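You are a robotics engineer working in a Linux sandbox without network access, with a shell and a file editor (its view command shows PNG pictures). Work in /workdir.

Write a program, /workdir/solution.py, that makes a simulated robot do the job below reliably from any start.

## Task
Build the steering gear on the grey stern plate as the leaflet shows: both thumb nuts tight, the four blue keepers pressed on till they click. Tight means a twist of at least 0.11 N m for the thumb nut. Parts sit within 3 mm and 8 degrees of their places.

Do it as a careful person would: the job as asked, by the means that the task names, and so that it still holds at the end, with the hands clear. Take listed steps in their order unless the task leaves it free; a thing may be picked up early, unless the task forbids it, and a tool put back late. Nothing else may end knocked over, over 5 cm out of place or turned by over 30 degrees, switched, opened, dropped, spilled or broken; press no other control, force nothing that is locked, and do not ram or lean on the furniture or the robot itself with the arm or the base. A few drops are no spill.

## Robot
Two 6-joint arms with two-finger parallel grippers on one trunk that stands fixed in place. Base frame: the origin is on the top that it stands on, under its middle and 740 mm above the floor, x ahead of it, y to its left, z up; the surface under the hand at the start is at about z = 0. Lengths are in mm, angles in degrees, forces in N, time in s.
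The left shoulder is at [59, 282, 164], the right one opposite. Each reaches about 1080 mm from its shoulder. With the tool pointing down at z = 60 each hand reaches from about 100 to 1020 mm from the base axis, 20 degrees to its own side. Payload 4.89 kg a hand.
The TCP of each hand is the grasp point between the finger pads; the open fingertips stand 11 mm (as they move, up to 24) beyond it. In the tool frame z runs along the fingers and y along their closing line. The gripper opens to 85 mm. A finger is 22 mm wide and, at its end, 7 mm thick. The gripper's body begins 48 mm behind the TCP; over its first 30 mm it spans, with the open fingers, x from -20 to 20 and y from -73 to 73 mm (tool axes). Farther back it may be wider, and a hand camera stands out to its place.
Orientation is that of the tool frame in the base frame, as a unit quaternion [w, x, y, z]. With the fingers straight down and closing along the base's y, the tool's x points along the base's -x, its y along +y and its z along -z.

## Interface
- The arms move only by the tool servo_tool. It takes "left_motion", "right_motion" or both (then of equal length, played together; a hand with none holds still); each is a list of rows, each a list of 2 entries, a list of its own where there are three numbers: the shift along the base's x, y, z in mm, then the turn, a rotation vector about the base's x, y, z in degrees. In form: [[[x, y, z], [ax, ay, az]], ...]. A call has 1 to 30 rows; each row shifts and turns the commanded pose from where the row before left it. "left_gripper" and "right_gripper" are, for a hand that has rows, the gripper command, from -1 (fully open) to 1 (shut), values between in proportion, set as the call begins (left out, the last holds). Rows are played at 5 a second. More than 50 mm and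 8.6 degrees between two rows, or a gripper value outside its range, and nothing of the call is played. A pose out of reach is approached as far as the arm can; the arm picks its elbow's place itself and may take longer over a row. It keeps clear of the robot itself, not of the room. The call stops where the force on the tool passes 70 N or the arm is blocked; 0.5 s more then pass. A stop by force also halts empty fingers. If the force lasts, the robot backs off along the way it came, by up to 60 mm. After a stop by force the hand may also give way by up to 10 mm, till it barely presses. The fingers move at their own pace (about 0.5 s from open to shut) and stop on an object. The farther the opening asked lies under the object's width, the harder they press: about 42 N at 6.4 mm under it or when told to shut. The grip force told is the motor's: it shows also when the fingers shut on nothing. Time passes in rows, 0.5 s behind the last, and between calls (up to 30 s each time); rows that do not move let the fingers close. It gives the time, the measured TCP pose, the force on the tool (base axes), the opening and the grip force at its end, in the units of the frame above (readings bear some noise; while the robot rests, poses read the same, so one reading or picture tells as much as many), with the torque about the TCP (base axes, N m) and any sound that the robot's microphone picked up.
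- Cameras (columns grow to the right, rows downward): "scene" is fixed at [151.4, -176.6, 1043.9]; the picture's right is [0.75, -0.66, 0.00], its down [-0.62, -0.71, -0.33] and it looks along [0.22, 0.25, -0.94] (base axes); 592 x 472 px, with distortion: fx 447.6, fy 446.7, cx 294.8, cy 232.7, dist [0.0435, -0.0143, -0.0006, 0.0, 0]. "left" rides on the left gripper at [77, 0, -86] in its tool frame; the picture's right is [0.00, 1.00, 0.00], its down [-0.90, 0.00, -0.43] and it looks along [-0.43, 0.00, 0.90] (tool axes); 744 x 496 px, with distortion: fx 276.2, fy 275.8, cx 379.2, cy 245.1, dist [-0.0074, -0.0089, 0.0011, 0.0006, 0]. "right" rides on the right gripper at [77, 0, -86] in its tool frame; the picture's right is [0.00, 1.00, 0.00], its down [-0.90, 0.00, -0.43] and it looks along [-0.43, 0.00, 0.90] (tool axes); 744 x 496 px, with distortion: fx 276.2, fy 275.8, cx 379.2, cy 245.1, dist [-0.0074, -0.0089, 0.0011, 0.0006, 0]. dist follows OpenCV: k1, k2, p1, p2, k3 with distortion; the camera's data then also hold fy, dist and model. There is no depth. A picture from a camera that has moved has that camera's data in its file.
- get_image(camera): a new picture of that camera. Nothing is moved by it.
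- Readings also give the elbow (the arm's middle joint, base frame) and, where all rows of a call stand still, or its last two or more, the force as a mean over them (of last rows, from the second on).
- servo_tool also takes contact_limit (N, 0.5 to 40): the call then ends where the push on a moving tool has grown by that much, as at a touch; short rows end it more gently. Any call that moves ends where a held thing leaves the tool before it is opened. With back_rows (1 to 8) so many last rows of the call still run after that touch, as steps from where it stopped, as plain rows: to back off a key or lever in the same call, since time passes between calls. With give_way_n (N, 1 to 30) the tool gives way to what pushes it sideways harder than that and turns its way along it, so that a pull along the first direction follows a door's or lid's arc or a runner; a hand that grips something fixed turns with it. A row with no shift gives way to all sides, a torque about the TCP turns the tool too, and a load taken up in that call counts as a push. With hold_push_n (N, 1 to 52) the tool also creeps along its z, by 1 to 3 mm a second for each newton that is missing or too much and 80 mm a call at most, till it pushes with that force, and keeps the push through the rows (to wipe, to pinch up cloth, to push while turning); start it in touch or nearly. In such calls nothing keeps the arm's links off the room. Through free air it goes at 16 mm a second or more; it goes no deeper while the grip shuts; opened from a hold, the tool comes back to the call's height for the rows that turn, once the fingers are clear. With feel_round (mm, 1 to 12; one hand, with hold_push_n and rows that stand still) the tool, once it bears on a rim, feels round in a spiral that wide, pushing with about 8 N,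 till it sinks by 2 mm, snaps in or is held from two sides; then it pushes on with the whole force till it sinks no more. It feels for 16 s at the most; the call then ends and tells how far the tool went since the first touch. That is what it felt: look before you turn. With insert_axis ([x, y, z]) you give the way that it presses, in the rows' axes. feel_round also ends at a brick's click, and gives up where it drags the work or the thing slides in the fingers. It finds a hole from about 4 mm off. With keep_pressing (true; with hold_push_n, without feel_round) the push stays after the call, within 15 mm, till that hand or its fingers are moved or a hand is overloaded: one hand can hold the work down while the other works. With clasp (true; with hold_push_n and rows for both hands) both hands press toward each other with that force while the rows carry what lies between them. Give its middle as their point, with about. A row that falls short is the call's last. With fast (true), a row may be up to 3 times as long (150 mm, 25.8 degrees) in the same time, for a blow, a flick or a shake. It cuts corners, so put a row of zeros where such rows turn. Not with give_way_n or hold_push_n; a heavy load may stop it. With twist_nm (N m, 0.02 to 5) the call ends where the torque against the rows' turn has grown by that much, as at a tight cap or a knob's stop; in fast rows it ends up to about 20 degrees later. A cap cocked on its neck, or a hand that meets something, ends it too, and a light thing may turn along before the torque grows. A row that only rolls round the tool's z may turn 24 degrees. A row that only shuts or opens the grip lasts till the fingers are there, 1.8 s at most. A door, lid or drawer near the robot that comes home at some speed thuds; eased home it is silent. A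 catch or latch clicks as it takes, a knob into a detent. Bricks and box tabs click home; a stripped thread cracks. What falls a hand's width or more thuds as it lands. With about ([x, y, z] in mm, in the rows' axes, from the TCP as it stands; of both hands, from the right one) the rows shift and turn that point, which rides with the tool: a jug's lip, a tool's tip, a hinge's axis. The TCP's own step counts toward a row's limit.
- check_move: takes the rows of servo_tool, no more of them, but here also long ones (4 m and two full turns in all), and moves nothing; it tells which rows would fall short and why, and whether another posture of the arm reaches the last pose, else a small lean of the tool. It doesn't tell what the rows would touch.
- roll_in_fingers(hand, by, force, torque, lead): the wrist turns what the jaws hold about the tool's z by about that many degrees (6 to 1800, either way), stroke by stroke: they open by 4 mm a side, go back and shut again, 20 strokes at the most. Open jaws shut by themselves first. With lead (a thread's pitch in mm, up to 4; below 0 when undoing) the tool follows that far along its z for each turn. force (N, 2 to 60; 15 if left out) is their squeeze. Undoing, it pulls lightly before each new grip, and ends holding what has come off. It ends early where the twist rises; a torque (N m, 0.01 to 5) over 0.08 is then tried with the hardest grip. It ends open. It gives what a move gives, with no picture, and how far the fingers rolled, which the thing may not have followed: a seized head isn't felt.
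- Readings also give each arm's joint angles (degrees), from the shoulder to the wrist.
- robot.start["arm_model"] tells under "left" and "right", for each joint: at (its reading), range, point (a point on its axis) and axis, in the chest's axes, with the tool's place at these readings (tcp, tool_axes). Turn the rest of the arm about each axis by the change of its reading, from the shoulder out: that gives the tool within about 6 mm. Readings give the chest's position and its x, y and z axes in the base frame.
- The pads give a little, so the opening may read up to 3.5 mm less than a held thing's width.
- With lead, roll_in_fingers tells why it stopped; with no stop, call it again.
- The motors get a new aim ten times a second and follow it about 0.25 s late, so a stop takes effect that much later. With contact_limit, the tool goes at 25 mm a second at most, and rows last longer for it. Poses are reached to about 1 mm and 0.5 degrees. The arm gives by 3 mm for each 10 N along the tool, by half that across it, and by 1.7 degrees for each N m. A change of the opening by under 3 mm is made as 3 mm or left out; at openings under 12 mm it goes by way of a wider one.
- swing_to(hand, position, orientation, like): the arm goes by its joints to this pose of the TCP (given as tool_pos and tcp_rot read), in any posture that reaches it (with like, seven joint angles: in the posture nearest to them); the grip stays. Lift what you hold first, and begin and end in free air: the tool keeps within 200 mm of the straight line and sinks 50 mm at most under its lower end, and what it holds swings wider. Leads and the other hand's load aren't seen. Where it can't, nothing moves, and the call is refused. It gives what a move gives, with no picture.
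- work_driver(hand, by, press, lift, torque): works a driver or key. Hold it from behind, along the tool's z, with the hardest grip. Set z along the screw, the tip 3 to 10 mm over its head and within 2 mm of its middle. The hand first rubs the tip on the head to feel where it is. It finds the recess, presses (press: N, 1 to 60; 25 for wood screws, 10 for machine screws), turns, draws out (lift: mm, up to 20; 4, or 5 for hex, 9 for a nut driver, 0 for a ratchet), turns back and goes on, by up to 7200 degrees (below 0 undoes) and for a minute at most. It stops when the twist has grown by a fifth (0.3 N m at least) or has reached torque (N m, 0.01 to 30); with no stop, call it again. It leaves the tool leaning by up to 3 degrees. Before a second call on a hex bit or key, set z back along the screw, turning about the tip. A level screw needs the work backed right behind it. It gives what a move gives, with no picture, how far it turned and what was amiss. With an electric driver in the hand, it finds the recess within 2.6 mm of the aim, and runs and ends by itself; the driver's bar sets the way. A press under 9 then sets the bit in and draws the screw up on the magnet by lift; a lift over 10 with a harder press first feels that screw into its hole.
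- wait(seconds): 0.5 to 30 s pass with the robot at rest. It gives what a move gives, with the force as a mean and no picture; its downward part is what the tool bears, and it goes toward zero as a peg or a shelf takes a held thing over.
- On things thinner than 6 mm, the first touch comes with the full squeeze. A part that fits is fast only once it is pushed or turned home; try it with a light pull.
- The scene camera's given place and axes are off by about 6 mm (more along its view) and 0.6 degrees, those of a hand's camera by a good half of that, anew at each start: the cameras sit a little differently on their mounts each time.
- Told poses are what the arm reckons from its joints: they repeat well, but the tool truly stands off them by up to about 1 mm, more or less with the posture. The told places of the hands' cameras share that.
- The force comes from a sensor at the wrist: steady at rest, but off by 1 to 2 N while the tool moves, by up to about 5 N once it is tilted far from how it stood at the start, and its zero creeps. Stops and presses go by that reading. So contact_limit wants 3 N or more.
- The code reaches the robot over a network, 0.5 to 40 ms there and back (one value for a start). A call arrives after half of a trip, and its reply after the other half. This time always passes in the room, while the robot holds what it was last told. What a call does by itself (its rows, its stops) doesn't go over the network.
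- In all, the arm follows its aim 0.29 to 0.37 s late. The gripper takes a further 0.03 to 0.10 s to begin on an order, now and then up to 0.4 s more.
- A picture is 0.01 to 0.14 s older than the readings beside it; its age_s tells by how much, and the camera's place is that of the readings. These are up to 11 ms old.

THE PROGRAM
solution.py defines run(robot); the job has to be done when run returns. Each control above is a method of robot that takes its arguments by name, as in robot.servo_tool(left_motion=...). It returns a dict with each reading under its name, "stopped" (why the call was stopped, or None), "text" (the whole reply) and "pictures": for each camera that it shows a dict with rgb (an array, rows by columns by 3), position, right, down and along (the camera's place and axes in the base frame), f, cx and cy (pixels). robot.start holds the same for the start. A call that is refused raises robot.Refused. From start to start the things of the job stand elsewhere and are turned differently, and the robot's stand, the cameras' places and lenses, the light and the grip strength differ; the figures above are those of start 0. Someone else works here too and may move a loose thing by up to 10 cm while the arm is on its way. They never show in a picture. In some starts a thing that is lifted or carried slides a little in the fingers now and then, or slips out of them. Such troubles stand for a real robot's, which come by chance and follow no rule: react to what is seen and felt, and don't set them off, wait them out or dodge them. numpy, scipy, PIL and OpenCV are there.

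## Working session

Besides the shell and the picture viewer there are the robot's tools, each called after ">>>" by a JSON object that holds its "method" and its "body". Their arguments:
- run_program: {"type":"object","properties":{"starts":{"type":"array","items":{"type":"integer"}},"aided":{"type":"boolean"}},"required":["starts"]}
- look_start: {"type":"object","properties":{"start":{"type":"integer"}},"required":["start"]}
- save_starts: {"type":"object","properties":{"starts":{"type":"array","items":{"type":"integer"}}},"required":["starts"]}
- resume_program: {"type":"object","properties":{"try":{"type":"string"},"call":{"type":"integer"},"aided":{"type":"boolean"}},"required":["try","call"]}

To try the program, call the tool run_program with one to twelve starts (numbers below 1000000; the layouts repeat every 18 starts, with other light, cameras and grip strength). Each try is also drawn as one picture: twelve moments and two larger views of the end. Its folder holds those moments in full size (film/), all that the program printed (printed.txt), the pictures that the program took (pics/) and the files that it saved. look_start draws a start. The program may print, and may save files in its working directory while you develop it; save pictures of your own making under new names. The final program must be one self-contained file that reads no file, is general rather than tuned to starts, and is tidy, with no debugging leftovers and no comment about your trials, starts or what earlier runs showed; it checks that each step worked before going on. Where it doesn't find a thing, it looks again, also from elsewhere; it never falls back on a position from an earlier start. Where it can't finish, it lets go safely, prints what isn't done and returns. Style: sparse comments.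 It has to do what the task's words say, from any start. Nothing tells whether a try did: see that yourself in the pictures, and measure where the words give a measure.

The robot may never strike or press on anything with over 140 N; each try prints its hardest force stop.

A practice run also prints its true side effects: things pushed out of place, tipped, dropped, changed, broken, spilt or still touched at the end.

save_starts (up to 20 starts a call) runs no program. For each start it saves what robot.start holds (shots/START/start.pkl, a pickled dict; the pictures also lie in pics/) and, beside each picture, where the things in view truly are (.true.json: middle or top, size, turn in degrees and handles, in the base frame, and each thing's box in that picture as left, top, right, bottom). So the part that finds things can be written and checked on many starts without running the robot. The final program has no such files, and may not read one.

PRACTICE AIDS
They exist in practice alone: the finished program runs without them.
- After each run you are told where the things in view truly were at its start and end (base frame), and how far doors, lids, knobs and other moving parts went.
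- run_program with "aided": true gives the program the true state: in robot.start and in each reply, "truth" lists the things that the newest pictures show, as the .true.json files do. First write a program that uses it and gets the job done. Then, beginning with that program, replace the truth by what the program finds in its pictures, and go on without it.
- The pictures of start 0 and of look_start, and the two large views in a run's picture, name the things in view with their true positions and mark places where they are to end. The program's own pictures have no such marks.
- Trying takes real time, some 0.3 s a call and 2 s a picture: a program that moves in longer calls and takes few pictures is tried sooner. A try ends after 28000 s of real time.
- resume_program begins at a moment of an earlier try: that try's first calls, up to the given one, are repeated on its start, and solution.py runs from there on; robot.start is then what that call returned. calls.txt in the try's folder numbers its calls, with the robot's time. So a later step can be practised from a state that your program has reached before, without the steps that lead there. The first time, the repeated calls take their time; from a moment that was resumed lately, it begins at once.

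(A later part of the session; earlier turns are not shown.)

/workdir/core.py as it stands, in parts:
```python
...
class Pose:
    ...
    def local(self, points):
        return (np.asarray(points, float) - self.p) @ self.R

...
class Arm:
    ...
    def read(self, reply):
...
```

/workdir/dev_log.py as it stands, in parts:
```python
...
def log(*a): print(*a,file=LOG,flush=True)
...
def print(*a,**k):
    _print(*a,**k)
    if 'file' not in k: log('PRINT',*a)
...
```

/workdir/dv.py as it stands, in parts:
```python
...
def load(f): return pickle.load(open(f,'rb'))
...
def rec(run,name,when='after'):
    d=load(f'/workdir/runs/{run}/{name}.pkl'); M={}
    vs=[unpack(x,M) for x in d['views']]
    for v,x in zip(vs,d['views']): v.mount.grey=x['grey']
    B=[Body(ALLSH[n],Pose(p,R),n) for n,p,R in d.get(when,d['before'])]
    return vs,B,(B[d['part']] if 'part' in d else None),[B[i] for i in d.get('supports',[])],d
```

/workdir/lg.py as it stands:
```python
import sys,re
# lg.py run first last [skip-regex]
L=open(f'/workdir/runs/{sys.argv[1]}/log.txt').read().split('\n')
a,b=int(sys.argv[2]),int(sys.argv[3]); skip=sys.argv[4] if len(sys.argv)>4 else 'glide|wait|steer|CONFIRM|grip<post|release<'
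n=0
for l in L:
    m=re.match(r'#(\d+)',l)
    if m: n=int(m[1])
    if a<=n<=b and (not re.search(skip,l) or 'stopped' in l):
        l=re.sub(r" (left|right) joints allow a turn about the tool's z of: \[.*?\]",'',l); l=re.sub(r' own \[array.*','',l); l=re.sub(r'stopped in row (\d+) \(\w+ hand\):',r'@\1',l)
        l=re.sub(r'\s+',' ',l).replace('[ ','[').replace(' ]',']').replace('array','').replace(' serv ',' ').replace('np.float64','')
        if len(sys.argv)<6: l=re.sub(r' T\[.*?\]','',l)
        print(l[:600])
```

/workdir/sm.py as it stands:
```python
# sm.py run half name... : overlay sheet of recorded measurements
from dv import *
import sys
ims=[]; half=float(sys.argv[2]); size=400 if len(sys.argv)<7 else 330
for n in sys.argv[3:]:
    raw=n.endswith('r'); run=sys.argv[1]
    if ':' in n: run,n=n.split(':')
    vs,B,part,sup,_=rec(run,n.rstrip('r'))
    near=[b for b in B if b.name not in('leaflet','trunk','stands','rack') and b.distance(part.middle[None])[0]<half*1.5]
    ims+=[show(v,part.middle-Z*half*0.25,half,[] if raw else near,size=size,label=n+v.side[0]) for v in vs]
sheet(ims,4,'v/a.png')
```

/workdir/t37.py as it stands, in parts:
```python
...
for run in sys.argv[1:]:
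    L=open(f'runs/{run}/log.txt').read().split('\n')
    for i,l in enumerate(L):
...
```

```bash
cd /workdir && cat src/i_grasp.py src/h_survey.py
```

```text
# ---------------------------------------------------------------- grasps

ALL_ROUND = tuple(range(0, 360, 15))
ROUNDABOUT = [rot(Z, yaw) for yaw in ALL_ROUND]
ACROSS, ALONG, FLAT = ROUNDABOUT[::12], ROUNDABOUT[6::12], [rot(X, 90), rot(X, -90)]
# Where the pads may lie: a middle, axes whose y is the closing line, half the length and height, the width, and a drawback.
HANDLES = {
    "servo": [((0, 0, 33), ALONG, 20, 12, 29.5, 0), ((0, 0, 18), ACROSS, 14, 16, 60, 0), ((0, 13, 23.2), FLAT, 14, 15, 46.3, 0)],
    "nut": [((0, 0, 17), ROUNDABOUT, 0, 5, 22, 0), ((0, 0, 4.7), ROUNDABOUT, 0, 4.7, 11.8, 0), ((0, 0, 11), FLAT, 4, 4, 22, 0.1)],
    "bush": [((0, 0, 24), ROUNDABOUT, 0, 3.7, 19, 0), ((0, 0, 9.3), ROUNDABOUT, 0, 9, 12, 0), ((0, 0, 14), FLAT, 4, 4, 27.5, 0.1)],
    "keeper": [((0, 0, z), ROUNDABOUT, 0, 4, 14, 0) for z in (8.6, 4.4)] + [((0, 0, 6.45), FLAT, 4, 4, 12.7, 0.1)],
    "horn": [((0, 0, 8), ACROSS + ALONG, 8, 6, 16.2, 0), ((0, 0, 7), FLAT, 6, 6, 14, 0.1)],
    **{kind: [((0, 0, 8.9), ROUNDABOUT, 0, 8.9, 16, 0), ((0, 0, -12), ALONG, 0, 8, 6, 0.3), ((-x, 0, 2.2), FLAT, 20, 5.8, 4.5, 0.3)]
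       for kind, x in zip(TILLERS, (24, 34))},
    **{kind: [((0, 0, 2.15), ACROSS, 28, 2.15, 9, 0)] + [((x, 0, 2.15), ROUNDABOUT, 0, 2.15, 14, 1.1) for x in (-half, half)]
       for kind, half in zip(LINKS, (50, 38))},
}
PLAY = 4.5
# How a part is best laid down to be gripped anew, and how else.
RESTS = {
    "servo": ([np.eye(3)], [rot(Y, 90), rot(Y, -90)]), "horn": ([np.eye(3)], FLAT),
    **{kind: ([np.eye(3)], [rot(Y, 90) @ turn for turn in ROUNDABOUT[::2]]) for kind in ROUND},
    **{kind: ([np.eye(3)], []) for kind in LINKS}, **{kind: (FLAT, []) for kind in TILLERS},
}


@functools.lru_cache(maxsize=None)
def grasps(kind):
    """The ways to hold a part: the tool's axes and a width, with places for the fingertips and how well each holds."""
    table = []
    for centre, frames, half, height, width, drawback in HANDLES[kind]:
        patch = np.array([(x, 0, z) for x in np.arange(-half, half + 1, 2) for z in np.linspace(-height, height, 15)])
        for frame, lean in itertools.product(frames, range(-180, 180, 10)):
            R = frame @ rot(Y, lean) @ DOWN
            face = patch @ rot(Y, lean) @ DOWN
            x, y, z = ((SHAPES[kind].points - centre) @ R).T
            out = np.abs(y) - width / 2
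            tips, holds = [], []
            past = face[:, 2].max() + 1 + 3 * abs(np.sin(np.radians(lean))) * (half == 0)
            for side in np.linspace(-1, 1, 11) * max(10, half - 3):
                deepest, safe = [min(past, face[:, 2].min() + 22,
                                     *z[(out > 0.3) & (out < PLAY + 8.5) & (np.abs(x - side) < 11 + margin)] - 1.2,
                                     *z[(out > 0.3) & (out < PLAY + 14.3) & (np.abs(x - side) < 8 + margin)] + 5)
                                 for margin in (1.1, 2.4)]
                depths = deepest - np.arange(0, 8, 0.5 if kind in LINKS else 1)
                inside = np.minimum(11 - np.abs(face[:, 0] - side), depths[:, None] - face[:, 2])
                bites = np.clip(inside / 2 + 0.25, 0, 1).sum(1) * height / 7.5 / min(half + 1, 7)
                loss = abs(side) * (0.003 if half > 10 else 0.012) + drawback + 0.08 * (depths > safe + 1)
                loss += 0.015 * np.minimum(past - depths, 3) * (half == 0)
                tips += [centre + R @ (side, 0, depth) for depth in depths[bites > 2.5]]
                holds += list((1.3 * bites / (bites + 3) - loss)[bites > 2.5])
            if tips:
                order = np.argsort(holds)[::-1]
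                table.append((R, width, np.array(tips)[order], np.array(holds)[order]))
    return table


def squared(part):
    """The part, with its frame put the way that suits its handles where its symmetry leaves a choice."""
    z = part.pose.R[:, 2]
    if part.name in LINKS and z[2] < 0:
        part.pose = part.pose @ Pose((0, 0, 4.3), rot(X, 180))
    if part.name in ROUND and abs(z[2]) < 0.97:
        y = unit(np.cross(z, Z))
        part.pose = Pose(part.pose.p, np.array([np.cross(y, z), y, z]).T)
    return part


@functools.lru_cache(maxsize=None)
def finger_sweep(width):
    """The space that the fingers sweep as they shut on a width."""
    boxes, tip = [], tip_reach(width)
    for half, outer, end in ((11, 7.5, tip), (8, 13.5, tip - 6)):
        boxes += [(-half, half, *sorted((side * width / 2, side * (width / 2 + PLAY + outer))), tip - 38, end)
                  for side in (1, -1)]
    return Shape(boxes, step=3)


def leeway(body, things, limit):
    near = [thing for thing in things if thing.distance(body.middle[None], 0)[0] < body.shape.radius + limit]
    return min([limit, body.points[:, 2].min() + 1] + [body.clearance(thing, limit) for thing in near])


def finger_room(tool, width, things):
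    return leeway(Body(finger_sweep(width), tool), things, 3.0)


def hand_room(tool, width, things):
    """The hand's least clearance at a grasp and on its way there."""
    bodies = gripper_at(tool, width + 2 * PLAY)[1:]
    for back in (30, 60, 90):
        bodies += gripper_at(backed(tool, back), width + 2 * PLAY)
    return min(leeway(body, things, 20.0) for body in bodies)


class Plan:
    """An arm, its tool's pose in the part's frame, the width that it grips, and the part's pose to come."""

    def __init__(self, arm, tool, width, goal, score):
        self.arm, self.tool, self.width, self.goal, self.score = arm, tool, width, goal, score
        self.opening = width + 2 * PLAY


class Planner(Survey):
    """Chooses an arm and a grasp that serve both where a part lies and where it is to go."""

    def __init__(self, robot):
        super().__init__(robot)
        self.spurned, self.costs = [], {}

    def strain(self, arm, tool):
        """How awkward a tool pose and the way to it are for an arm; infinite where it can't go there."""
        joints = [arm.joints(pose) for pose in (tool, backed(tool, 90), tool.shifted(Z * 90))]
        if (any(q is None for q in joints) or self.room(arm, joints, 30, hand=False, alone=True).min() < 8
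                or any(arm is tried and max(tool.gap_to(pose)) < 25 for tried, pose in self.spurned)):
            return np.inf
        q = joints[0]
        return (0.12 * (q[5] / 150) ** 2 + 0.1 * ((q[4] - 90) / 70) ** 2 + 0.1 * ((q[2] - 105) / 55) ** 4
                - 1e-4 * outward(arm) * tool.p[1] + 0.04)

    def strains(self, tool):
        key = tuple(np.round(tool.R.ravel(), 1)), tuple(np.round(tool.p / 8))
        if key not in self.costs:
            self.costs[key] = np.array([self.strain(arm, tool) for arm in self.arms])
        return self.costs[key]

    def cramp(self, tool, width, things):
        """What speaks against the room for the fingers and the hand at a tool pose; nearby poses tell their part."""
        known = self.costs.setdefault((width, tuple(np.round(tool.R.ravel(), 2))), [])
        rooms = np.array([(np.linalg.norm(tool.p - p), fingers, hand) for p, fingers, hand in known] + [(np.inf, 0, 0)])
        apart, fingers, hand = rooms.T
        if (fingers + apart <= 0.45).any() or (hand + apart <= 2.5).any():
            return np.inf
        fingers, hand = finger_room(tool, width, things), (hand - apart)[np.isfinite(hand)].max()
        if hand < 8:
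            hand = hand_room(tool, width, things) if fingers > 0.45 else np.inf
        known.append((tool.p, fingers, hand))
        return 0.3 * (1 - fingers / 3) ** 2 + 0.3 * max(0, 1 - hand / 10) ** 2 if fingers > 0.45 and hand > 2.5 else np.inf

    def plan(self, part, goal, yaws, steepest, things):
        """The best plan to bring a part to a goal, turned by one of the yaws, with the tool leaning no more than given."""
        options = []
        for R, width, tips, merits in grasps(part.name):
            fine = True
            for pose, limit in ((part.pose, 62), (goal, steepest)):
                x, y, z = pose.R[2] @ R
                lean = np.degrees(np.arccos(np.clip(-z, -1, 1)))
                lowest = pose(tips)[:, 2] - 11 * abs(x) - (width / 2 + PLAY + 7.5) * abs(y)
                fine, merits = fine & (lean <= limit) & (lowest > 0.3), merits - lean / 250 - (lean / 110) ** 2
            if fine.any():
                options.append((merits[fine], [R, width, tips[fine] - tip_reach(width) * R[:, 2]]))
        best, bar = None, -np.inf
        goals = [goal.turned(rot(Z, yaw)) for yaw in yaws]
        for merits, (R, width, places) in sorted(options, key=lambda option: -option[0][0]):
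            if merits[0] < bar + 0.06:
                break
            first, costs = self.strains(part.pose @ Pose(places[0], R)), None
            for merit, place in zip(merits, places):
                tool, least = Pose(place, R), (first if costs is None else costs).min()
                if merit - least <= bar:
                    break
                merit -= self.cramp(part.pose @ tool, width, things)
                if merit - least <= bar:
                    continue
                if costs is None:
                    costs = first + [self.strains(turned @ tool) for turned in goals]
                for end in np.argsort(costs.min(1)):
                    score = merit - costs[end].min()
                    score -= self.cramp(goals[end] @ tool, width, things) if score > bar else 0
                    if score > bar:
                        best, bar = Plan(self.arms[costs[end].argmin()], tool, width, goals[end], score), score + 0.01
            bar += 0.002
        return best

    def free_spots(self, part):
        """Places on the mat with room all round, the best first."""
        spots = np.array([(x, y, 0.0) for x in range(220, 520, 15) for y in range(-300, 300, 15)])
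        spots = spots[np.abs(self.plate.pose.local(spots)[:, 1] + 80) < 300]
        room = np.min([thing.distance(spots + Z * 8) for thing in self.things(part) + self.zones], axis=0)
        merit = np.minimum(room, 55 + part.shape.radius) - 0.03 * np.linalg.norm(spots - self.plate.pose.p, axis=1)
        for _ in range(3):
            spot = spots[merit.argmax()]
            yield spot
            merit[np.linalg.norm(spots - spot, axis=1) < 120] = -np.inf

    def plan_stopover(self, part, onward):
        """A plan to lay a part down where onward(part) gives a plan, or else from where it can be stood upright."""
        things = self.things(part)
        best, others = RESTS[part.name]

        def laying(body, R, spot, yaws):
            return self.plan(body, resting(part.shape, R, spot).shifted(Z * 3), yaws, 55, things)

        for rests, spot in itertools.product((best, others), self.free_spots(part)):
            layings = [(laying(part, R, spot, ALL_ROUND[::2]), R) for R in rests]
            layings = sorted((pair for pair in layings if pair[0]), key=lambda pair: -pair[0].score)[:2]
            if layings and rests is best and part.name in ROUND:
                return layings[0][0]
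            plans = []
            for (_, R), turn in itertools.product(layings, ROUNDABOUT[::2]):
                lain = squared(Body(part.shape, resting(part.shape, turn @ R, spot), part.name))
                first = laying(part, turn @ R, spot, (0,))
                second = first and (onward(lain) if rests is best else laying(lain, best[0], spot, ALL_ROUND[::2]))
                if second:
                    plans.append((first.score + 2 * second.score, first))
            if plans:
                return max(plans, key=lambda pair: pair[0])[1]
        return None

    def plan_shove(self, part):
        """The arm, the first pose of its shut fingers and their stroke that push a part to where it has most room."""
        things, ground = self.things(part), part.points[:, 2].min()
        tall = np.vstack([thing.points for thing in things])
        tall = tall[tall[:, 2] > ground + 3] - part.middle

        def openness(shift):
            return (np.hypot(*(tall - shift)[:, :2].T) - np.minimum(0.6 * tall[:, 2], 45)).min() + np.hypot(*shift[:2]) / 8

        def free(tool):
            fingers, *hand = gripper_at(tool, 0)
            return leeway(fingers, things, 2) > 0.8 and all(leeway(body, things, 4) > 2.5 for body in hand)

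        strokes, snug = [], leeway(Body(part.shape, part.pose.shifted(2 * Z)), things, 0.3) - 0.3
        for way in (turn @ X for turn in ROUNDABOUT):
            shifts = list(itertools.takewhile(
                lambda shift: leeway(Body(part.shape, part.pose.shifted(shift + 2 * Z)), things, 1) > snug,
                np.outer(range(6, 85, 6), way)))
            if len(shifts) > 1:
                strokes.append((max(map(openness, shifts)), way, shifts))
        best, bar = None, openness(0 * Z) + 5
        for promise, way, shifts in sorted(strokes, key=lambda stroke: -stroke[0]):
            for lean, azimuth, rise in itertools.product((0, 25, 45, 60), range(0, 360, 30), {1.5, part.middle[2] - ground}):
                if promise - lean / 10 <= bar:
                    break
                tools = (prod(np.r_[part.middle[:2], ground + rise] - way * back, azimuth, lean) for back in range(8, 90, 2))
                tool = next((tool for tool in tools if gripper_at(tool, 0)[0].clearance(part, 3) > 2.5), None)
                if not (tool and all(free(backed(tool, back)) for back in (0, 15, 30, 50, 75)) and self.strains(tool).min() < 1):
                    continue
                for shift in list(itertools.takewhile(lambda shift: free(tool.shifted(shift + 3 * way)), shifts))[1:]:
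                    if openness(shift) - lean / 10 > bar:
                        best, bar = (self.arms[self.strains(tool).argmin()], tool, shift + 3 * way), openness(shift) - lean / 10
        return best


# ---------------------------------------------------------------- the survey

LEVEL = spreads(20, 20, 20, 0.15, 0.15, 5)
ABOVE_ALL = 75.0


def outward(arm):
    return 1 if arm.side == "left" else -1


class Survey(Cell):
    """Finds the plate, the leaflet and the parts, and keeps the cameras true to the plate."""

    def __init__(self, robot):
        super().__init__(robot)
        self.fitted, self.last_seen, self.views = [], [], []
        self.turns = itertools.cycle((0, 70, -70, 35, -35))

    def find_fixtures(self):
        for arm in self.arms:
            arm.glide(arm.aim.shifted(Z * max(2.0, 330 - arm.aim.p[2])), gap=OPEN)
        overviews = []
        for attempt in range(3):
            for arm, (x, y, azimuth) in itertools.product(self.arms, ((420, 60, 180), (330, 30, 90))):
                target = (x - 70 * attempt, (y + 90 * attempt) * outward(arm), 0)
                overviews += self.look_from((arm, viewpoint(target, (azimuth + turn) * outward(arm), 20, 440))
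                                            for turn in (0, -25, 25, -50))
            self.plate = Body(PLATE, guess_plate(overviews), "plate")
            for arm in self.arms:
                arm.mount.error[:] = 0
            fit(overviews, [(self.plate, spreads(20, 20, 1, 0.1, 0.1, 5))], reach=14, mounts=True)
            if agreement(overviews, self.plate, slack=1.5)[0] > 0.4:
                break
        else:
            raise Trouble("the stern plate isn't in sight")
        frame = self.plate.pose
        face = Body(LEAFLET_FACE, guess_leaflet(overviews, frame))
        fit(overviews, [(face, spreads(8, 8, 0.5, 0.1, 0.1, 2))], reach=14, cameras=False)
        stands, rack = Body(STANDS, frame, "stands"), Body(RACK, frame, "rack")
        self.fixtures += [self.plate, stands, rack, Body(LEAFLET, face.pose, "leaflet")]
        self.zones += [block(*box, frame) for box in SURROUNDS]
        self.floor = ABOVE_ALL
        self.views = [view for arm in self.arms for view in self.calibrate(arm)]
        stands.pose = rack.pose = self.plate.pose

    def calibrate(self, arm):
        """Finds from pictures of the plate how the arm's camera sits and how far its reckoning is off."""
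        views = []
        for x, azimuth, slant, distance in ((-50, 40, 18, 250), (-50, 90, 45, 235), (-30, 130, 16, 215),
                                            (-60, 180, 42, 230), (-50, 225, 16, 240)):
            target = self.plate.pose((x, 0, 25))
            views += self.look_from((arm, viewpoint(target, (azimuth + turn) * outward(arm), slant, distance + back))
                                    for back in (0, 30, 70) for turn in (0, 20, -20))
        seen = Body(PLATE, self.plate.pose, "plate")
        for reach in (16, 4):
            fit(views, [(seen, LEVEL)], reach=reach, mounts=True)
        if len(views) < 3 or agreement(views, seen)[0] < 0.5:
            raise Trouble(f"the {arm.side} camera doesn't show the plate clearly")
        if arm is self.arms[0]:
            self.plate.pose = seen.pose.shifted(-Z * seen.pose((-50, 0, 0))[2])
        shift = self.plate.pose((-50, 0, 50)) - seen.pose((-50, 0, 50))
        arm.mount.bias += shift
        arm.aim, arm.at = arm.aim.shifted(shift), arm.at.shifted(shift)
        arm.mount.grey = plate_grey(views, self.plate)
        return views

    def sweep(self, turn):
        """Pictures of the whole work place from above."""
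        views = []
        for arm in self.arms:
            rows = (20, 200) if arm.side == "left" else (-160, -350)
            for x, y in [(x, rows[0]) for x in (-210, -30, 150)] + [(x, rows[1]) for x in (150, -30, -210)]:
                target = self.plate.pose((x, y, 0))
                azimuth = (60 if x > 0 else 100) * outward(arm) + turn
                views += self.look_from((hand, viewpoint(target, azimuth + swing, slant, distance))
                                        for hand in (arm, self.other(arm)) for slant, distance in ((14, 290), (28, 340))
                                        for swing in (0, 30, -30, 60, -60, 90, -90, 130, -130, 180))
        return views

    def look_round(self, point, distance, level=10.0):
        """Pictures of a spot from four sides."""
        target = np.r_[point[:2], level]
        arms = sorted(self.arms, key=lambda arm: -outward(arm) * point[1])
        views = []
        for azimuth in (45, 135, 225, 315):
            views += self.look_from((arm, viewpoint(target, azimuth * outward(arms[0]) + swing, slant, distance + back))
                                    for slant, back in ((30, 0), (15, 30), (25, 100)) for arm in arms
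                                    for swing in (0, 25, -25))
        return views

    def missing(self):
        counts = {kind: count - sum(part.name == kind for part in self.parts) for kind, count in KIT.items()}
        return {kind: count for kind, count in counts.items() if count}

    def shown(self, part, views, least):
        """False where the views show that a part is no longer about where it was."""
        trial, others = Body(part.shape, part.pose), self.things(part)
        fit(views, [(trial, spreads(1.2, 1.2, 0.5, 1.5, 1.5, 2))], others=others, reach=5, cameras=False)
        score, count = agreement(views, trial, others, slack=1.0)
        return count <= 40 or score > least

    def gather(self, views, low, high):
        """Takes note of the parts that have gone from between two corners, or surely show there; tells doubtful ones."""
        for part in self.things(*self.fixtures, *self.fitted):
            if (part.middle > low - 30)[:2].all() and (part.middle < high + 30)[:2].all():
                close = [view for view in views if view.scale(part.middle) > 0.7]
                if not self.shown(part, best_views(close, part, self.things(part), 4), 0.45):
                    self.parts.remove(part)
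        doubtful = []
        for part, sureness in find_parts(views, self.things(), self.missing(), np.r_[low[:2], 1.5], np.r_[high[:2], 92]):
            part.views = best_views(views, part, self.things(), 4)
            (self.parts if sureness > SURE else doubtful).append(part)
        return doubtful

    def search_near(self, point, reach, distance):
        if self.missing():
            return self.gather(self.look_round(point, distance), point - reach, point + reach)
        return []

    def search(self, kind=None):
        """Looks for lost parts where they were last seen, then all over till one of a kind, or else every one, is known."""
        while self.last_seen:
            for part in self.search_near(self.last_seen.pop(), 200, 260):
                self.search_near(part.middle, 70, 200)
        for _ in range(3):
            if not self.missing() or any(part.name == kind for part in self.things(*self.fitted)):
                return
            views, self.views = self.sweep(next(self.turns)) + self.views, []
            middle = self.plate.pose.p
            for part in self.gather(views, np.maximum(middle - (400, 520, 0), (10, -600, 0)), middle + (330, 380, 0)):
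                self.search_near(part.middle, 70, 200)

    def lose(self, part):
        if part in self.parts:
            self.parts.remove(part)
            self.last_seen.append(part.middle)
        if part in self.fitted:
            self.fitted.remove(part)
```

```bash
cd /workdir && ls runs/025_start17 | grep -v pkl; cat dv.py | head -60; cat > t39.py <<'E'
from dv import *
import re,sys,pickle
for run in sys.argv[1:]:
    L=open(f'runs/{run}/log.txt').read().split('\n'); out=[]; step=''
    for l in L:
        if l.startswith('STEP'): step=l; out.append('|')
        if 'heard: snap' in l: out.append('SNAP')
        m=re.match(r'MEASURE (m\d+) keeper',l)
        if m and ('press' in step):
            d=pickle.load(open(f'runs/{run}/{m[1]}.pkl','rb'))
            k=d['after'][d['part']]; s=d['after'][d['supports'][0]]
            loc=Pose(s[1],s[2]).local(k[1])
            out.append(f"{s[0][:1]}{abs(loc[0]):.0f}:{loc[2]:.1f}")
    print(run,re.sub(r'(\| )+','| ',' '.join(out)))
E
export OMP_NUM_THREADS=1; python3 t39.py 023_start36 023_start37 023_start38 023_start39 025_start7 025_start9 025_start11 025_start12 025_start14 025_start17 2>&1 | tail -20 | cut -c1-400
```

```text
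calls.txt
film
film.png
log.txt
pics
printed.txt
solution.py
# development helpers on top of core
from core import *
import pickle,glob,json,time
np.set_printoptions(precision=2,suppress=True,linewidth=200)
def load(f): return pickle.load(open(f,'rb'))
def mkview(pic,mount,gap=85.3):
    v=View(pic,mount); v.blockers=gripper_at(v.told@CAMERA.inv(),gap)[:2]; return v
def sheet(ims,n,f):
    ims=list(ims)
    while len(ims)%n: ims.append(np.zeros_like(ims[0]))
    cv2.imwrite(f,np.vstack([np.hstack(ims[i:i+n]) for i in range(0,len(ims),n)]))
def show(view,t,half,bodies=(),size=500,label=None,gam=0.7,others=()):
    u=view.project(np.array(t,float)); h=half*view.scale(np.array(t,float)); s=size/(2*h)
    M=np.array([[s,0,size/2-u[0]*s],[0,s,size/2-u[1]*s]])
    im=cv2.warpAffine(view.rgb[...,::-1],M,(size,size),flags=cv2.INTER_CUBIC)
    im=np.ascontiguousarray((255*(im/255.)**gam).astype(np.uint8))
    for b in bodies:
        _,uv,_=view.outline(b,[o for o in list(bodies)+list(others) if o is not b])
        for q in uv@M[:,:2].T+M[:,2]: cv2.circle(im,tuple(int(round(x*16)) for x in q),14,(255,0,255),-1,cv2.LINE_AA,4)
    if label: cv2.putText(im,label,(5,20),0,0.6,(0,0,255),2)
    return im
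def whole(view,bodies=(),k=1,label=None,gam=0.7):
    im=cv2.resize(view.rgb[...,::-1],None,fx=k,fy=k,interpolation=cv2.INTER_CUBIC)
    im=np.ascontiguousarray((255*(im/255.)**gam).astype(np.uint8))
    for b in bodies:
        _,uv,_=view.outline(b,[o for o in bodies if o is not b])
        for q in (uv+0.5)*k-0.5: cv2.circle(im,tuple(int(round(x*16)) for x in q),8,(255,0,255),-1,cv2.LINE_AA,4)
    if label: cv2.putText(im,label,(5,20),0,0.6,(0,0,255),2)
    return im
def tri(pairs):
    A=np.zeros((3,3));b=np.zeros(3)
    for v,u in pairs:
        d=v.rays([u])[0]; M=np.eye(3)-np.outer(d,d); A+=M; b+=M@v.pose.p
    return np.linalg.solve(A,b)
def unpack(d,mounts):
    m=mounts.setdefault(d['side'],Mount()); m.error[:]=d['error']; m.bias[:]=d['bias']
    R=d['told'][1]
    pic=dict(position=d['told'][0],right=R[:,0],down=R[:,1],along=R[:,2],f=d['focus'][0],fy=d['focus'][1],cx=d['centre'][0],cy=d['centre'][1],dist=d['dist'],rgb=d['jpg'])
    (p,R,g),(p2,R2,g2)=d['hands']
    v=View(pic,m,gripper_at(Pose(p,R),g)[:2]+gripper_at(Pose(p2,R2),g2),d['balls']); v.own=d['own'].copy(); v.side=d['side']; return v
SURV={int(f.split('start')[1].split('/')[0])%18:f for f in sorted(glob.glob('/workdir/runs/0[01][019]_start*/survey.pkl'))}
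def survey(L):
    d=load(SURV[L]); M={}
    out={k:[unpack(x,M) for x in d[k]] for k in ('over','cal','sweep')}
    out['plate']=P=Pose(*d['plate']); lf=Body(LEAFLET_FACE,Pose(d['leaflet'][0]*(1,1,0)+(0,0,5),rot(Z,heading(d['leaflet'][1][:,0]))@rot(Y,-LEAFLET_SLOPE)))
    fit(out['over']+out['sweep'],[(lf,spreads(8,8,0.5,0.1,0.1,2))],reach=14,cameras=False); out['leaflet']=lf.pose
    out['fixtures']=[Body(PLATE,P,'plate'),Body(STANDS,P,'stands'),Body(RACK,P,'rack'),Body(LEAFLET,out['leaflet'],'leaflet'),Body(Shape([(-70,45,-45,45,100,215)],[(0,0,53,0,100),(60,420,92,0,60),(60,-420,92,0,60)],step=20),Pose(),'trunk')]
    for side,m in M.items(): m.grey=plate_grey([v for v in out['cal'] if v.side==side],out['fixtures'][0])
    return out
NAMES={'steering servo':'servo','rudder bush':'bush','servo horn':'horn','thumb nut':'nut','link keeper':'keeper','red tiller':'red tiller','green tiller':'green tiller','tie bar':'tie bar','drag link':'drag link'}
def truth(L):
    seen={}
    for f in glob.glob(f'/workdir/shots/{L}/pics/*.true.json'):
        for t in json.load(open(f))['things']:
            if t['name'] in NAMES: seen[(t['name'],tuple(t['centre']))]=dict(t,kind=NAMES[t['name']])
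    return list(seen.values())
ALLSH=dict(SHAPES,plate=PLATE,stands=STANDS,rack=RACK,leaflet=LEAFLET,trunk=TRUNK)
def rec(run,name,when='after'):
    d=load(f'/workdir/runs/{run}/{name}.pkl'); M={}
    vs=[unpack(x,M) for x in d['views']]
023_start36 | r40:11.7 SNAP r40:10.9 | g40:14.1 | g40:11.5 SNAP g40:10.3 | g70:10.6 SNAP g70:9.9 | h31:11.5 SNAP h30:10.6 | |
023_start37 | r40:11.5 SNAP r40:10.4 | g40:11.3 SNAP g40:10.4 | g70:10.9 SNAP g70:9.9 | h30:11.8 SNAP h30:11.2 | |
023_start38 | r40:11.5 SNAP r40:10.5 | g40:11.2 SNAP g40:10.2 | g70:10.9 SNAP g70:9.9 | h30:11.4 SNAP h30:10.2 | |
023_start39 | r40:11.6 SNAP r40:10.8 | g41:11.3 SNAP g40:10.2 | g71:10.8 SNAP g70:10.0 | h30:11.9 SNAP h30:10.4 | |
025_start7 | r40:11.3 SNAP r40:10.3 | g41:11.6 SNAP g40:10.3 | g70:11.1 SNAP g70:10.0 | h31:12.1 SNAP h30:11.3 | |
025_start9 | r40:11.6 SNAP r40:10.4 | g41:11.4 SNAP g40:10.3 | g70:11.0 SNAP g70:10.0 | h30:11.0 SNAP h30:10.5 | |
025_start11 | r40:11.5 SNAP r40:10.3 | g41:11.3 SNAP g40:10.3 | g70:10.9 SNAP g70:9.8 | h30:11.6 SNAP h30:10.8 | |
025_start12 | r40:11.6 SNAP r40:10.6 | g40:11.5 SNAP g40:10.4 | g70:11.1 SNAP g70:10.0 | h30:11.6 SNAP h30:10.6 | |
025_start14 | r40:11.2 SNAP r40:10.4 | g41:11.6 SNAP g40:9.6 | g70:11.0 SNAP g70:10.0 | h31:11.6 SNAP h31:10.5 | |
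025_start17 | SNAP | r40:11.4 SNAP r40:10.2 | g41:11.3 g41:11.3 | g41:11.7 g41:11.6 | g41:11.4 g41:11.2 | g40:11.2 g40:11.2 | g40:11.6 g40:11.6 | g41:11.4 g41:11.2 | g41:11.3 g41:11.3
```

```bash
cd /workdir && cat src/f_cell.py; cat runs/025_start17/printed.txt | tail; 
```

```text
# ---------------------------------------------------------------- moving about

OPEN = 85.2
LINK_BALLS = 36
CARRYING_FLOOR = 42.0


def block(x0, x1, y0, y1, top, frame=Pose()):
    return Body(Shape([(x0, x1, y0, y1, 0, top)], step=100), frame, "zone")


def viewpoint(target, azimuth, slant, distance, roll=0.0, squint=14.0):
    """The tool pose whose camera sees a target from a compass direction, slant off the vertical."""
    frame = rot(Z, azimuth - 180) @ rot(Y, -slant)
    R = frame @ rot(Z, roll) @ rot(Y, squint) @ DOWN
    return Pose(np.asarray(target) + distance * frame[:, 2] - R @ CAMERA.p, R)


def backed(pose, distance):
    return pose.shifted(-distance * pose.R[:, 2])


def prod(point, azimuth, lean):
    """The leaning tool pose whose shut fingertips touch a point with their lower edge."""
    R = rot(Z, azimuth) @ rot(Y, lean) @ upright(180)
    return Pose(point - R @ (11, 0, tip_reach(0)), R)


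class Cell:
    """Both arms, what stands round them, and moves that keep clear of it."""

    def __init__(self, robot):
        self.arms = [Arm(robot, side) for side in SIDES]
        self.fixtures, self.parts = [Body(TRUNK, Pose(), "trunk")], []
        mast = Body(Shape([], [(0, 0, 35, -100, 1000)], step=20), Pose((0, 0, 110), rot(Y, -18.5)), "zone")
        self.zones = [mast, block(-400, 260, -300, 300, 300, Pose((0, 0, 850)))]
        self.floor, self.caution = 285.0, 0.0
        self.random = np.random.default_rng(0)

    def other(self, arm):
        return self.arms[arm is self.arms[0]]

    def things(self, *but):
        """All that is known to stand on the table."""
        held = [arm.held for arm in self.arms]
        return [body for body in self.fixtures + self.parts if body not in but and body not in held]

    def now(self, arm):
        q = arm.joints(arm.aim, strict=False)
        if q is None:
            raise Trouble(f"the {arm.side} arm stands at the end of its reach")
        return q

    def room(self, arm, joints, gap=None, hand=True, alone=False, low=False):
        """The arm's least clearance at each set of joint angles.

        Without hand, the fingers may be near things; if alone, the other arm is left out; if low, the floor is.
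        """
        balls = np.array([arm.balls(q, gap) for q in joints])
        own = np.linalg.norm(balls[:, :13, None, :3] - balls[:, None, LINK_BALLS - 5:, :3], axis=3)
        own = (own - balls[:, :13, None, 3] - balls[:, None, LINK_BALLS - 5:, 3]).min((1, 2))
        balls = balls[:, 3:]
        centres, radii = balls[..., :3].reshape(-1, 3), balls[..., 3]
        room = balls[..., 2].copy()
        room[:, LINK_BALLS - 3:] -= 0 if low else CARRYING_FLOOR if arm.held else self.floor
        for body in self.things():
            room = np.minimum(room, body.distance(centres, 110).reshape(room.shape))
        if not hand:
            room[:, LINK_BALLS - 3:] = np.inf
        for body in self.zones:
            room = np.minimum(room, body.distance(centres, 110).reshape(room.shape))
        other = self.other(arm)
        theirs = np.vstack([other.balls(q) for q in [self.now(other)] + other.booked])[:3 if alone else None]
        room = np.minimum(room, (cdist(centres, theirs[:, :3]) - theirs[:, 3]).min(1).reshape(room.shape))
        return np.minimum((room - radii).min(1), own)

    def clear(self, arm, pose, margin=8.0, **options):
        q = arm.joints(pose)
        return q is not None and self.room(arm, [q], **options)[0] > margin

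    def ascent(self, arm, pose, level, least=-np.inf):
        """Poses that rise from a pose to a level, never with less room than least: straight up, or else drifting aside."""
        height = max(level - pose.p[2], 0)
        rises = np.linspace(0, height, int(np.ceil(height / 25)) + 1)
        drifts = [(begin, rot(Z, yaw) @ X) for begin in (50, 20) if begin < height for yaw in range(0, 360, 45)]
        for begin, drift in [(height, X)] + drifts:
            poses = [pose.shifted(Z * rise + 1.3 * drift * max(0, rise - begin)) for rise in rises]
            joints = [arm.joints(pose, strict=False) for pose in poses]
            if all(q is not None for q in joints):
                room = self.room(arm, joints, hand=False)
                aside = [q for q, rise in zip(joints, rises) if rise > begin]
                if room.min() > np.clip(room[0] - 1, least, 6) and (not aside or self.room(arm, aside, low=True).min() > 9):
                    return poses
        return None

    def routes(self, arm, goal):
        """Ways to a pose, shortest first: up, across by the joints, down."""
        def across(*stops):
            joints = np.vstack([np.linspace(a, b, 2 + int(np.abs((b - a) / (3, 3, 3, 5, 6, 8)).max()))[1:]
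                                for a, b in zip(stops, stops[1:])])
            if min(self.room(arm, joints[::4]).min(), self.room(arm, stops).min()) > 9 < self.room(arm, joints).min():
                return [arm.forward(q)[0] for q in joints]

        ends = []
        for level in (0, 70, 90, 115, 145, 180, 230, 320, 400):
            up = self.ascent(arm, arm.aim, level)
            down = up and self.ascent(arm, goal, level, least=0)
            if down and (len(up) + len(down) > 2 or not level):
                ends.append((up[1:], arm.joints(up[-1], strict=False), arm.joints(down[-1], strict=False), down[-2::-1]))
                middle = across(*ends[-1][1:3])
                if middle:
                    yield up[1:] + middle + down[-2::-1]
        ends = [end for end in ends if self.room(arm, end[1:3]).min() > 9]
        for attempt in range(150 if ends else 0):
            up, a, b, down = ends[self.random.integers(len(ends))]
            vias = [a + (b - a) * share + self.random.normal((0, -12, -12, -10, 0, 0), (25, 20, 20, 25, 15, 20))
                    for share in np.sort(self.random.random(1 + attempt % 2))]
            middle = across(a, *np.clip(vias, *arm.limits.T), b)
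            if middle:
                yield up + middle + down

    def travel(self, arm, goal, shoo=True):
        """Takes the tool to a pose; the other arm makes way if it has to."""
        if max(arm.aim.gap_to(goal)) < 0.01:
            return
        for route in itertools.islice(self.routes(arm, goal), 6):
            if arm.allowed(route):
                return arm.follow(thinned(arm.aim, route))
        if not shoo:
            raise Trouble(f"the {arm.side} arm finds no way")
        self.make_way(arm, [goal])
        self.travel(arm, goal, shoo=False)

    def make_way(self, arm, poses, wanted=60.0):
        """Parks the other arm well away from where this one is and from these poses of it."""
        other, wanted = self.other(arm), wanted + self.caution
        joints = [q for q in (arm.joints(pose, strict=False) for pose in poses) if q is not None]
        joints += [q + (self.now(arm) - q) * share for q in joints[:1] for share in (0.25, 0.5, 0.75, 1)]
        swept = np.vstack([arm.balls(q)[3:] for q in joints])

        def apart(q):
            balls = other.balls(q)[3:]
            return (cdist(balls[:, :3], swept[:, :3]) - balls[:, 3:] - swept[:, 3]).min()

        here = self.now(other)
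        places = [np.array([q1, q2, q3, q2 + q3 + lift, 90, here[5] * 0.5]) for q1 in range(-160, 101, 20)
                  for q2, q3, lift in ((-10, 100, 0), (-35, 115, 30), (-10, 70, 60), (-40, 80, 70))]
        places = [q for q, room in zip(places, self.room(other, places, alone=True)) if room > 30]
        merit = [min(apart(q), wanted) - 0.05 * np.abs(q - here)[:4].sum() for q in places]
        for i in np.argsort(merit)[::-1][:8]:
            if merit[i] <= min(apart(here), wanted):
                return
            try:
                return self.travel(other, other.forward(places[i])[0], shoo=False)
            except Trouble:
                continue

    def look(self, arm):
        """A picture from the arm's camera, taken at rest."""
        other = self.other(arm)
        other.read(arm.rest())
        picture = arm.robot.get_image(camera=arm.side)["pictures"][arm.side]
        balls = np.vstack([arm.forward(self.now(arm))[1][:LINK_BALLS - 12], other.forward(self.now(other))[1]])
        return View(picture, arm.mount, arm.bodies()[:2] + other.bodies(), balls)

    def look_from(self, choices, shoo=True):
        """A list with a picture from the first of these (arm, pose) that can be reached, if any can."""
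        tries = 0
        for arm, pose in choices:
            if tries < 4 and self.clear(arm, pose, 10, alone=shoo):
                tries += 1
                try:
                    self.travel(arm, pose, shoo)
                except Trouble:
                    continue
                return [self.look(arm)]
        return []


def thinned(start, route):
    """The route with only as many poses as the rows need."""
    kept, skipped = [start], []
    for pose, after in zip(route, route[1:]):
        skipped.append(pose.p)
        distance, turn = kept[-1].gap_to(after)
        line = unit(after.p - kept[-1].p + 1e-9)
        if distance > 47 or turn > 8.2 or np.linalg.norm(np.cross(skipped - kept[-1].p, line), axis=1).max() > 1:
            kept.append(pose)
            skipped = []
    return kept[1:] + route[-1:]
Trouble while trying to fit the keeper: the keeper isn't where it was
Trouble while trying to press the keeper on: the keeper hasn't clicked on
Trouble while trying to press the keeper on: the keeper hasn't clicked on
Trouble while trying to press the keeper on: the keeper hasn't clicked on
Trouble while trying to press the keeper on: the keeper hasn't clicked on
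Trouble while trying to press the keeper on: the keeper hasn't clicked on
Trouble while trying to press the keeper on: the keeper hasn't clicked on
Trouble while trying to press the keeper on: the keeper hasn't clicked on
Not done: a keeper isn't fast; a keeper isn't fast; a keeper isn't fast; the linkage isn't centred
calls 2267 time 3183.5 cpu 291
```

```bash
cd /workdir && grep -n "MEASURE" runs/025_start12/log.txt | tail -8 | cut -c1-120; export OMP_NUM_THREADS=1; python3 lg.py 025_start17 1300 1332 'CONFIRM' x | cut -c1-240;  python3 sm.py 025_start17 22 m100r m134r m135r m129r 2>&1 | tail -3
```

```text
1579:MEASURE m145 keeper 0.87 at [-40.46  49.87  74.92] moved [-0.28 -0.15  0.32] [-1.06  0.9  -0.09] tilt 2.2 sup [(arr
1609:MEASURE m146 keeper 0.9 at [-41.11  49.67  73.8 ] moved [-0.64 -0.2  -1.12] [-0.3   0.5   0.09] tilt 1.6 sup [(arra
1618:MEASURE m147 keeper 0.91 at [-41.72 -50.16  73.34] moved [-0.29 -0.42 -0.13] [ 0.04  0.67 -0.07] tilt 4.4 sup [(arr
1644:MEASURE m148 keeper 0.92 at [-41.6  -50.75  72.28] moved [ 0.13 -0.59 -1.05] [-0.17 -0.14 -0.18] tilt 4.5 sup [(arr
1653:MEASURE m149 keeper 0.93 at [-71.6  -51.23  71.59] moved [ 0.24 -0.95  0.16] [-1.01 -0.48 -1.29] tilt 4.4 sup [(arr
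1681:MEASURE m150 keeper 0.92 at [-71.2  -51.29  70.62] moved [ 0.41 -0.06 -0.97] [-0.28 -0.33 -0.37] tilt 4.7 sup [(arr
1689:MEASURE m151 keeper 0.87 at [-69.44  25.05  74.29] moved [-0.12  0.05  0.03] [0.11 0.27 0.02] tilt 3.4 sup [(array(
1715:MEASURE m152 keeper 0.91 at [-69.59  25.71  74.05] moved [-0.15  0.66 -0.24] [ 0.42 -1.15 -0.8 ] tilt 2.7 sup [(arr
#1301 1934s l glide<follow p[-126.74 71.05 421.19] F[0.4 -0.1 0.8] T[0.06 0.1 -0.03] g22.4/0.0 
#1303 1938s r glide<follow p[-41.81 -50.5 122.75] F[0.3 -0.1 -0.4] T[-0.01 -0.01 -0.01] g14.0/31.9 
#1304 1940s l grip<post_watcher p[-126.64 71.05 421.39] F[0.4 -0.3 0.6] T[0.07 0.1 -0.03] g19.7/0.0 
#1306 1948s l glide<follow p[-31.77 38.35 393.93] F[-1.4 -0.8 -0.6] T[0.07 -0.12 -0.02] g19.7/0.0 
#1307 1951s l glide<follow p[-10.3 36.59 125.21] F[-0.8 -0.6 -1.1] T[0. 0. 0.01] g19.7/0.0 
#1308 1952s l wait measure<measure p[-10.4 36.49 125.41] F[-1. -0.9 -1.1] T[0.04 0.01 -0.02] g19.7/0.0 
#1310 1953s l wait measure<measure p[-10.4 36.49 125.41] F[-1. -0.7 -0.8] T[0.02 -0.02 0.] g19.7/0.1 
MEASURE m97 keeper 0.87 at [-42.81 -52.37 95.98] moved [-0.51 -1.58 1.08] [-0.52 0.56 -0.01] tilt 0.8 sup [(([-2.01, -50.03, 64.67]), (0.3))]
#1312 1955s r glide<line_up p[-45.47 -48.06 110.17] F[0.3 0. -0.8] T[-0.04 -0.01 -0.01] g14.0/31.8 
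#1313 1956s l wait measure<measure p[-10.4 36.59 125.41] F[-0.9 -0.7 -0.9] T[0.02 0. 0.01] g19.7/0.1 
#1315 1957s l wait measure<measure p[-10.4 36.59 125.41] F[-1.1 -0.7 -1.] T[0.02 0. 0.01] g19.7/0.1 
MEASURE m98 keeper 0.81 at [-44.06 -49.95 83.46] moved [0.02 -0.05 -0.17] [-1.08 1.31 -0.11] tilt 3.9 sup [(([-1.94, -50.08, 64.64]), (0.1))]
#1317 1958s r glide<line_up p[-45.77 -48.36 109.97] F[0.2 0.4 -0.2] T[-0.1 -0.02 0.01] g14.0/31.5 
#1318 1960s l wait measure<measure p[-10.4 36.59 125.41] F[-1. -0.6 -0.9] T[0.02 -0.01 0.01] g19.7/0.2 
#1320 1961s l wait measure<measure p[-10.4 36.59 125.41] F[-0.9 -0.6 -1.] T[0.01 0.01 0.] g19.7/0.0 
MEASURE m99 keeper 0.81 at [-43.48 -49.81 83.44] moved [0.21 0.13 0.05] [0.58 -0.64 0.07] tilt 5.9 sup [(([-1.95, -50.04, 64.61]), (0.1))]
#1322 1963s r glide<steer p[-45.08 -47.86 107.87] F[0.3 0. -0.7] T[-0.03 0. 0.] g14.0/31.6 
#1323 1965s r glide<steer p[-45.28 -47.86 108.37] F[0.3 0.1 0.1] T[-0.01 0. -0.01] g14.0/31.7 
#1324 1967s r feel<tap_in p[-45.21 -47.54 102.77] F[0.1 -0.1 -0.2] T[-0.03 -0.04 -0.03] g14.0/32.1 
#1325 1969s r feel<push_home p[-45.33 -47.73 98.67] F[-0.1 0.4 0.5] T[-0.09 -0.06 -0.02] g14.0/31.3 @10 TOUCH
#1326 1970s r push_home<insert p[-45.33 -47.73 98.77] F[-0.4 0.2 0.5] T[-0.06 -0.11 -0.03] g14.0/31.9 
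#1327 1971s r grip<release p[-45.33 -47.73 98.67] F[0.2 -0.1 -0.7] T[-0.02 -0.02 -0.02] g22.7/0.1 heard: snap
#1328 1973s r release<fit_part p[-46.57 -47.17 110.38] F[0. 0.1 -0.9] T[-0.05 -0.05 -0.02] g22.7/0.2 
#1329 1974s r release<fit_part p[-48.96 -47.43 133.39] F[-0.1 0.1 -0.8] T[-0.04 -0.08 -0.04] g22.7/0.0 
#1330 1975s l wait measure<measure p[-10.4 36.49 125.41] F[-0.9 -0.5 -1.1] T[0.01 0.02 0.01] g19.7/0.1 
#1332 1976s l wait measure<measure p[-10.4 36.49 125.41] F[-0.9 -0.8 -1.2] T[0.02 0.03 -0.01] g19.7/0.0 
MEASURE m100 keeper 0.87 at [-43.44 -49.63 72.43] moved [0.07 -0.02 0.2] [0.31 -0.62 0.1] tilt 5.7 sup [(([-2.04, -50.03, 64.76]), (-0.7))]
STEP fit the keeper call 1333 t 1975.7 cpu 204
```

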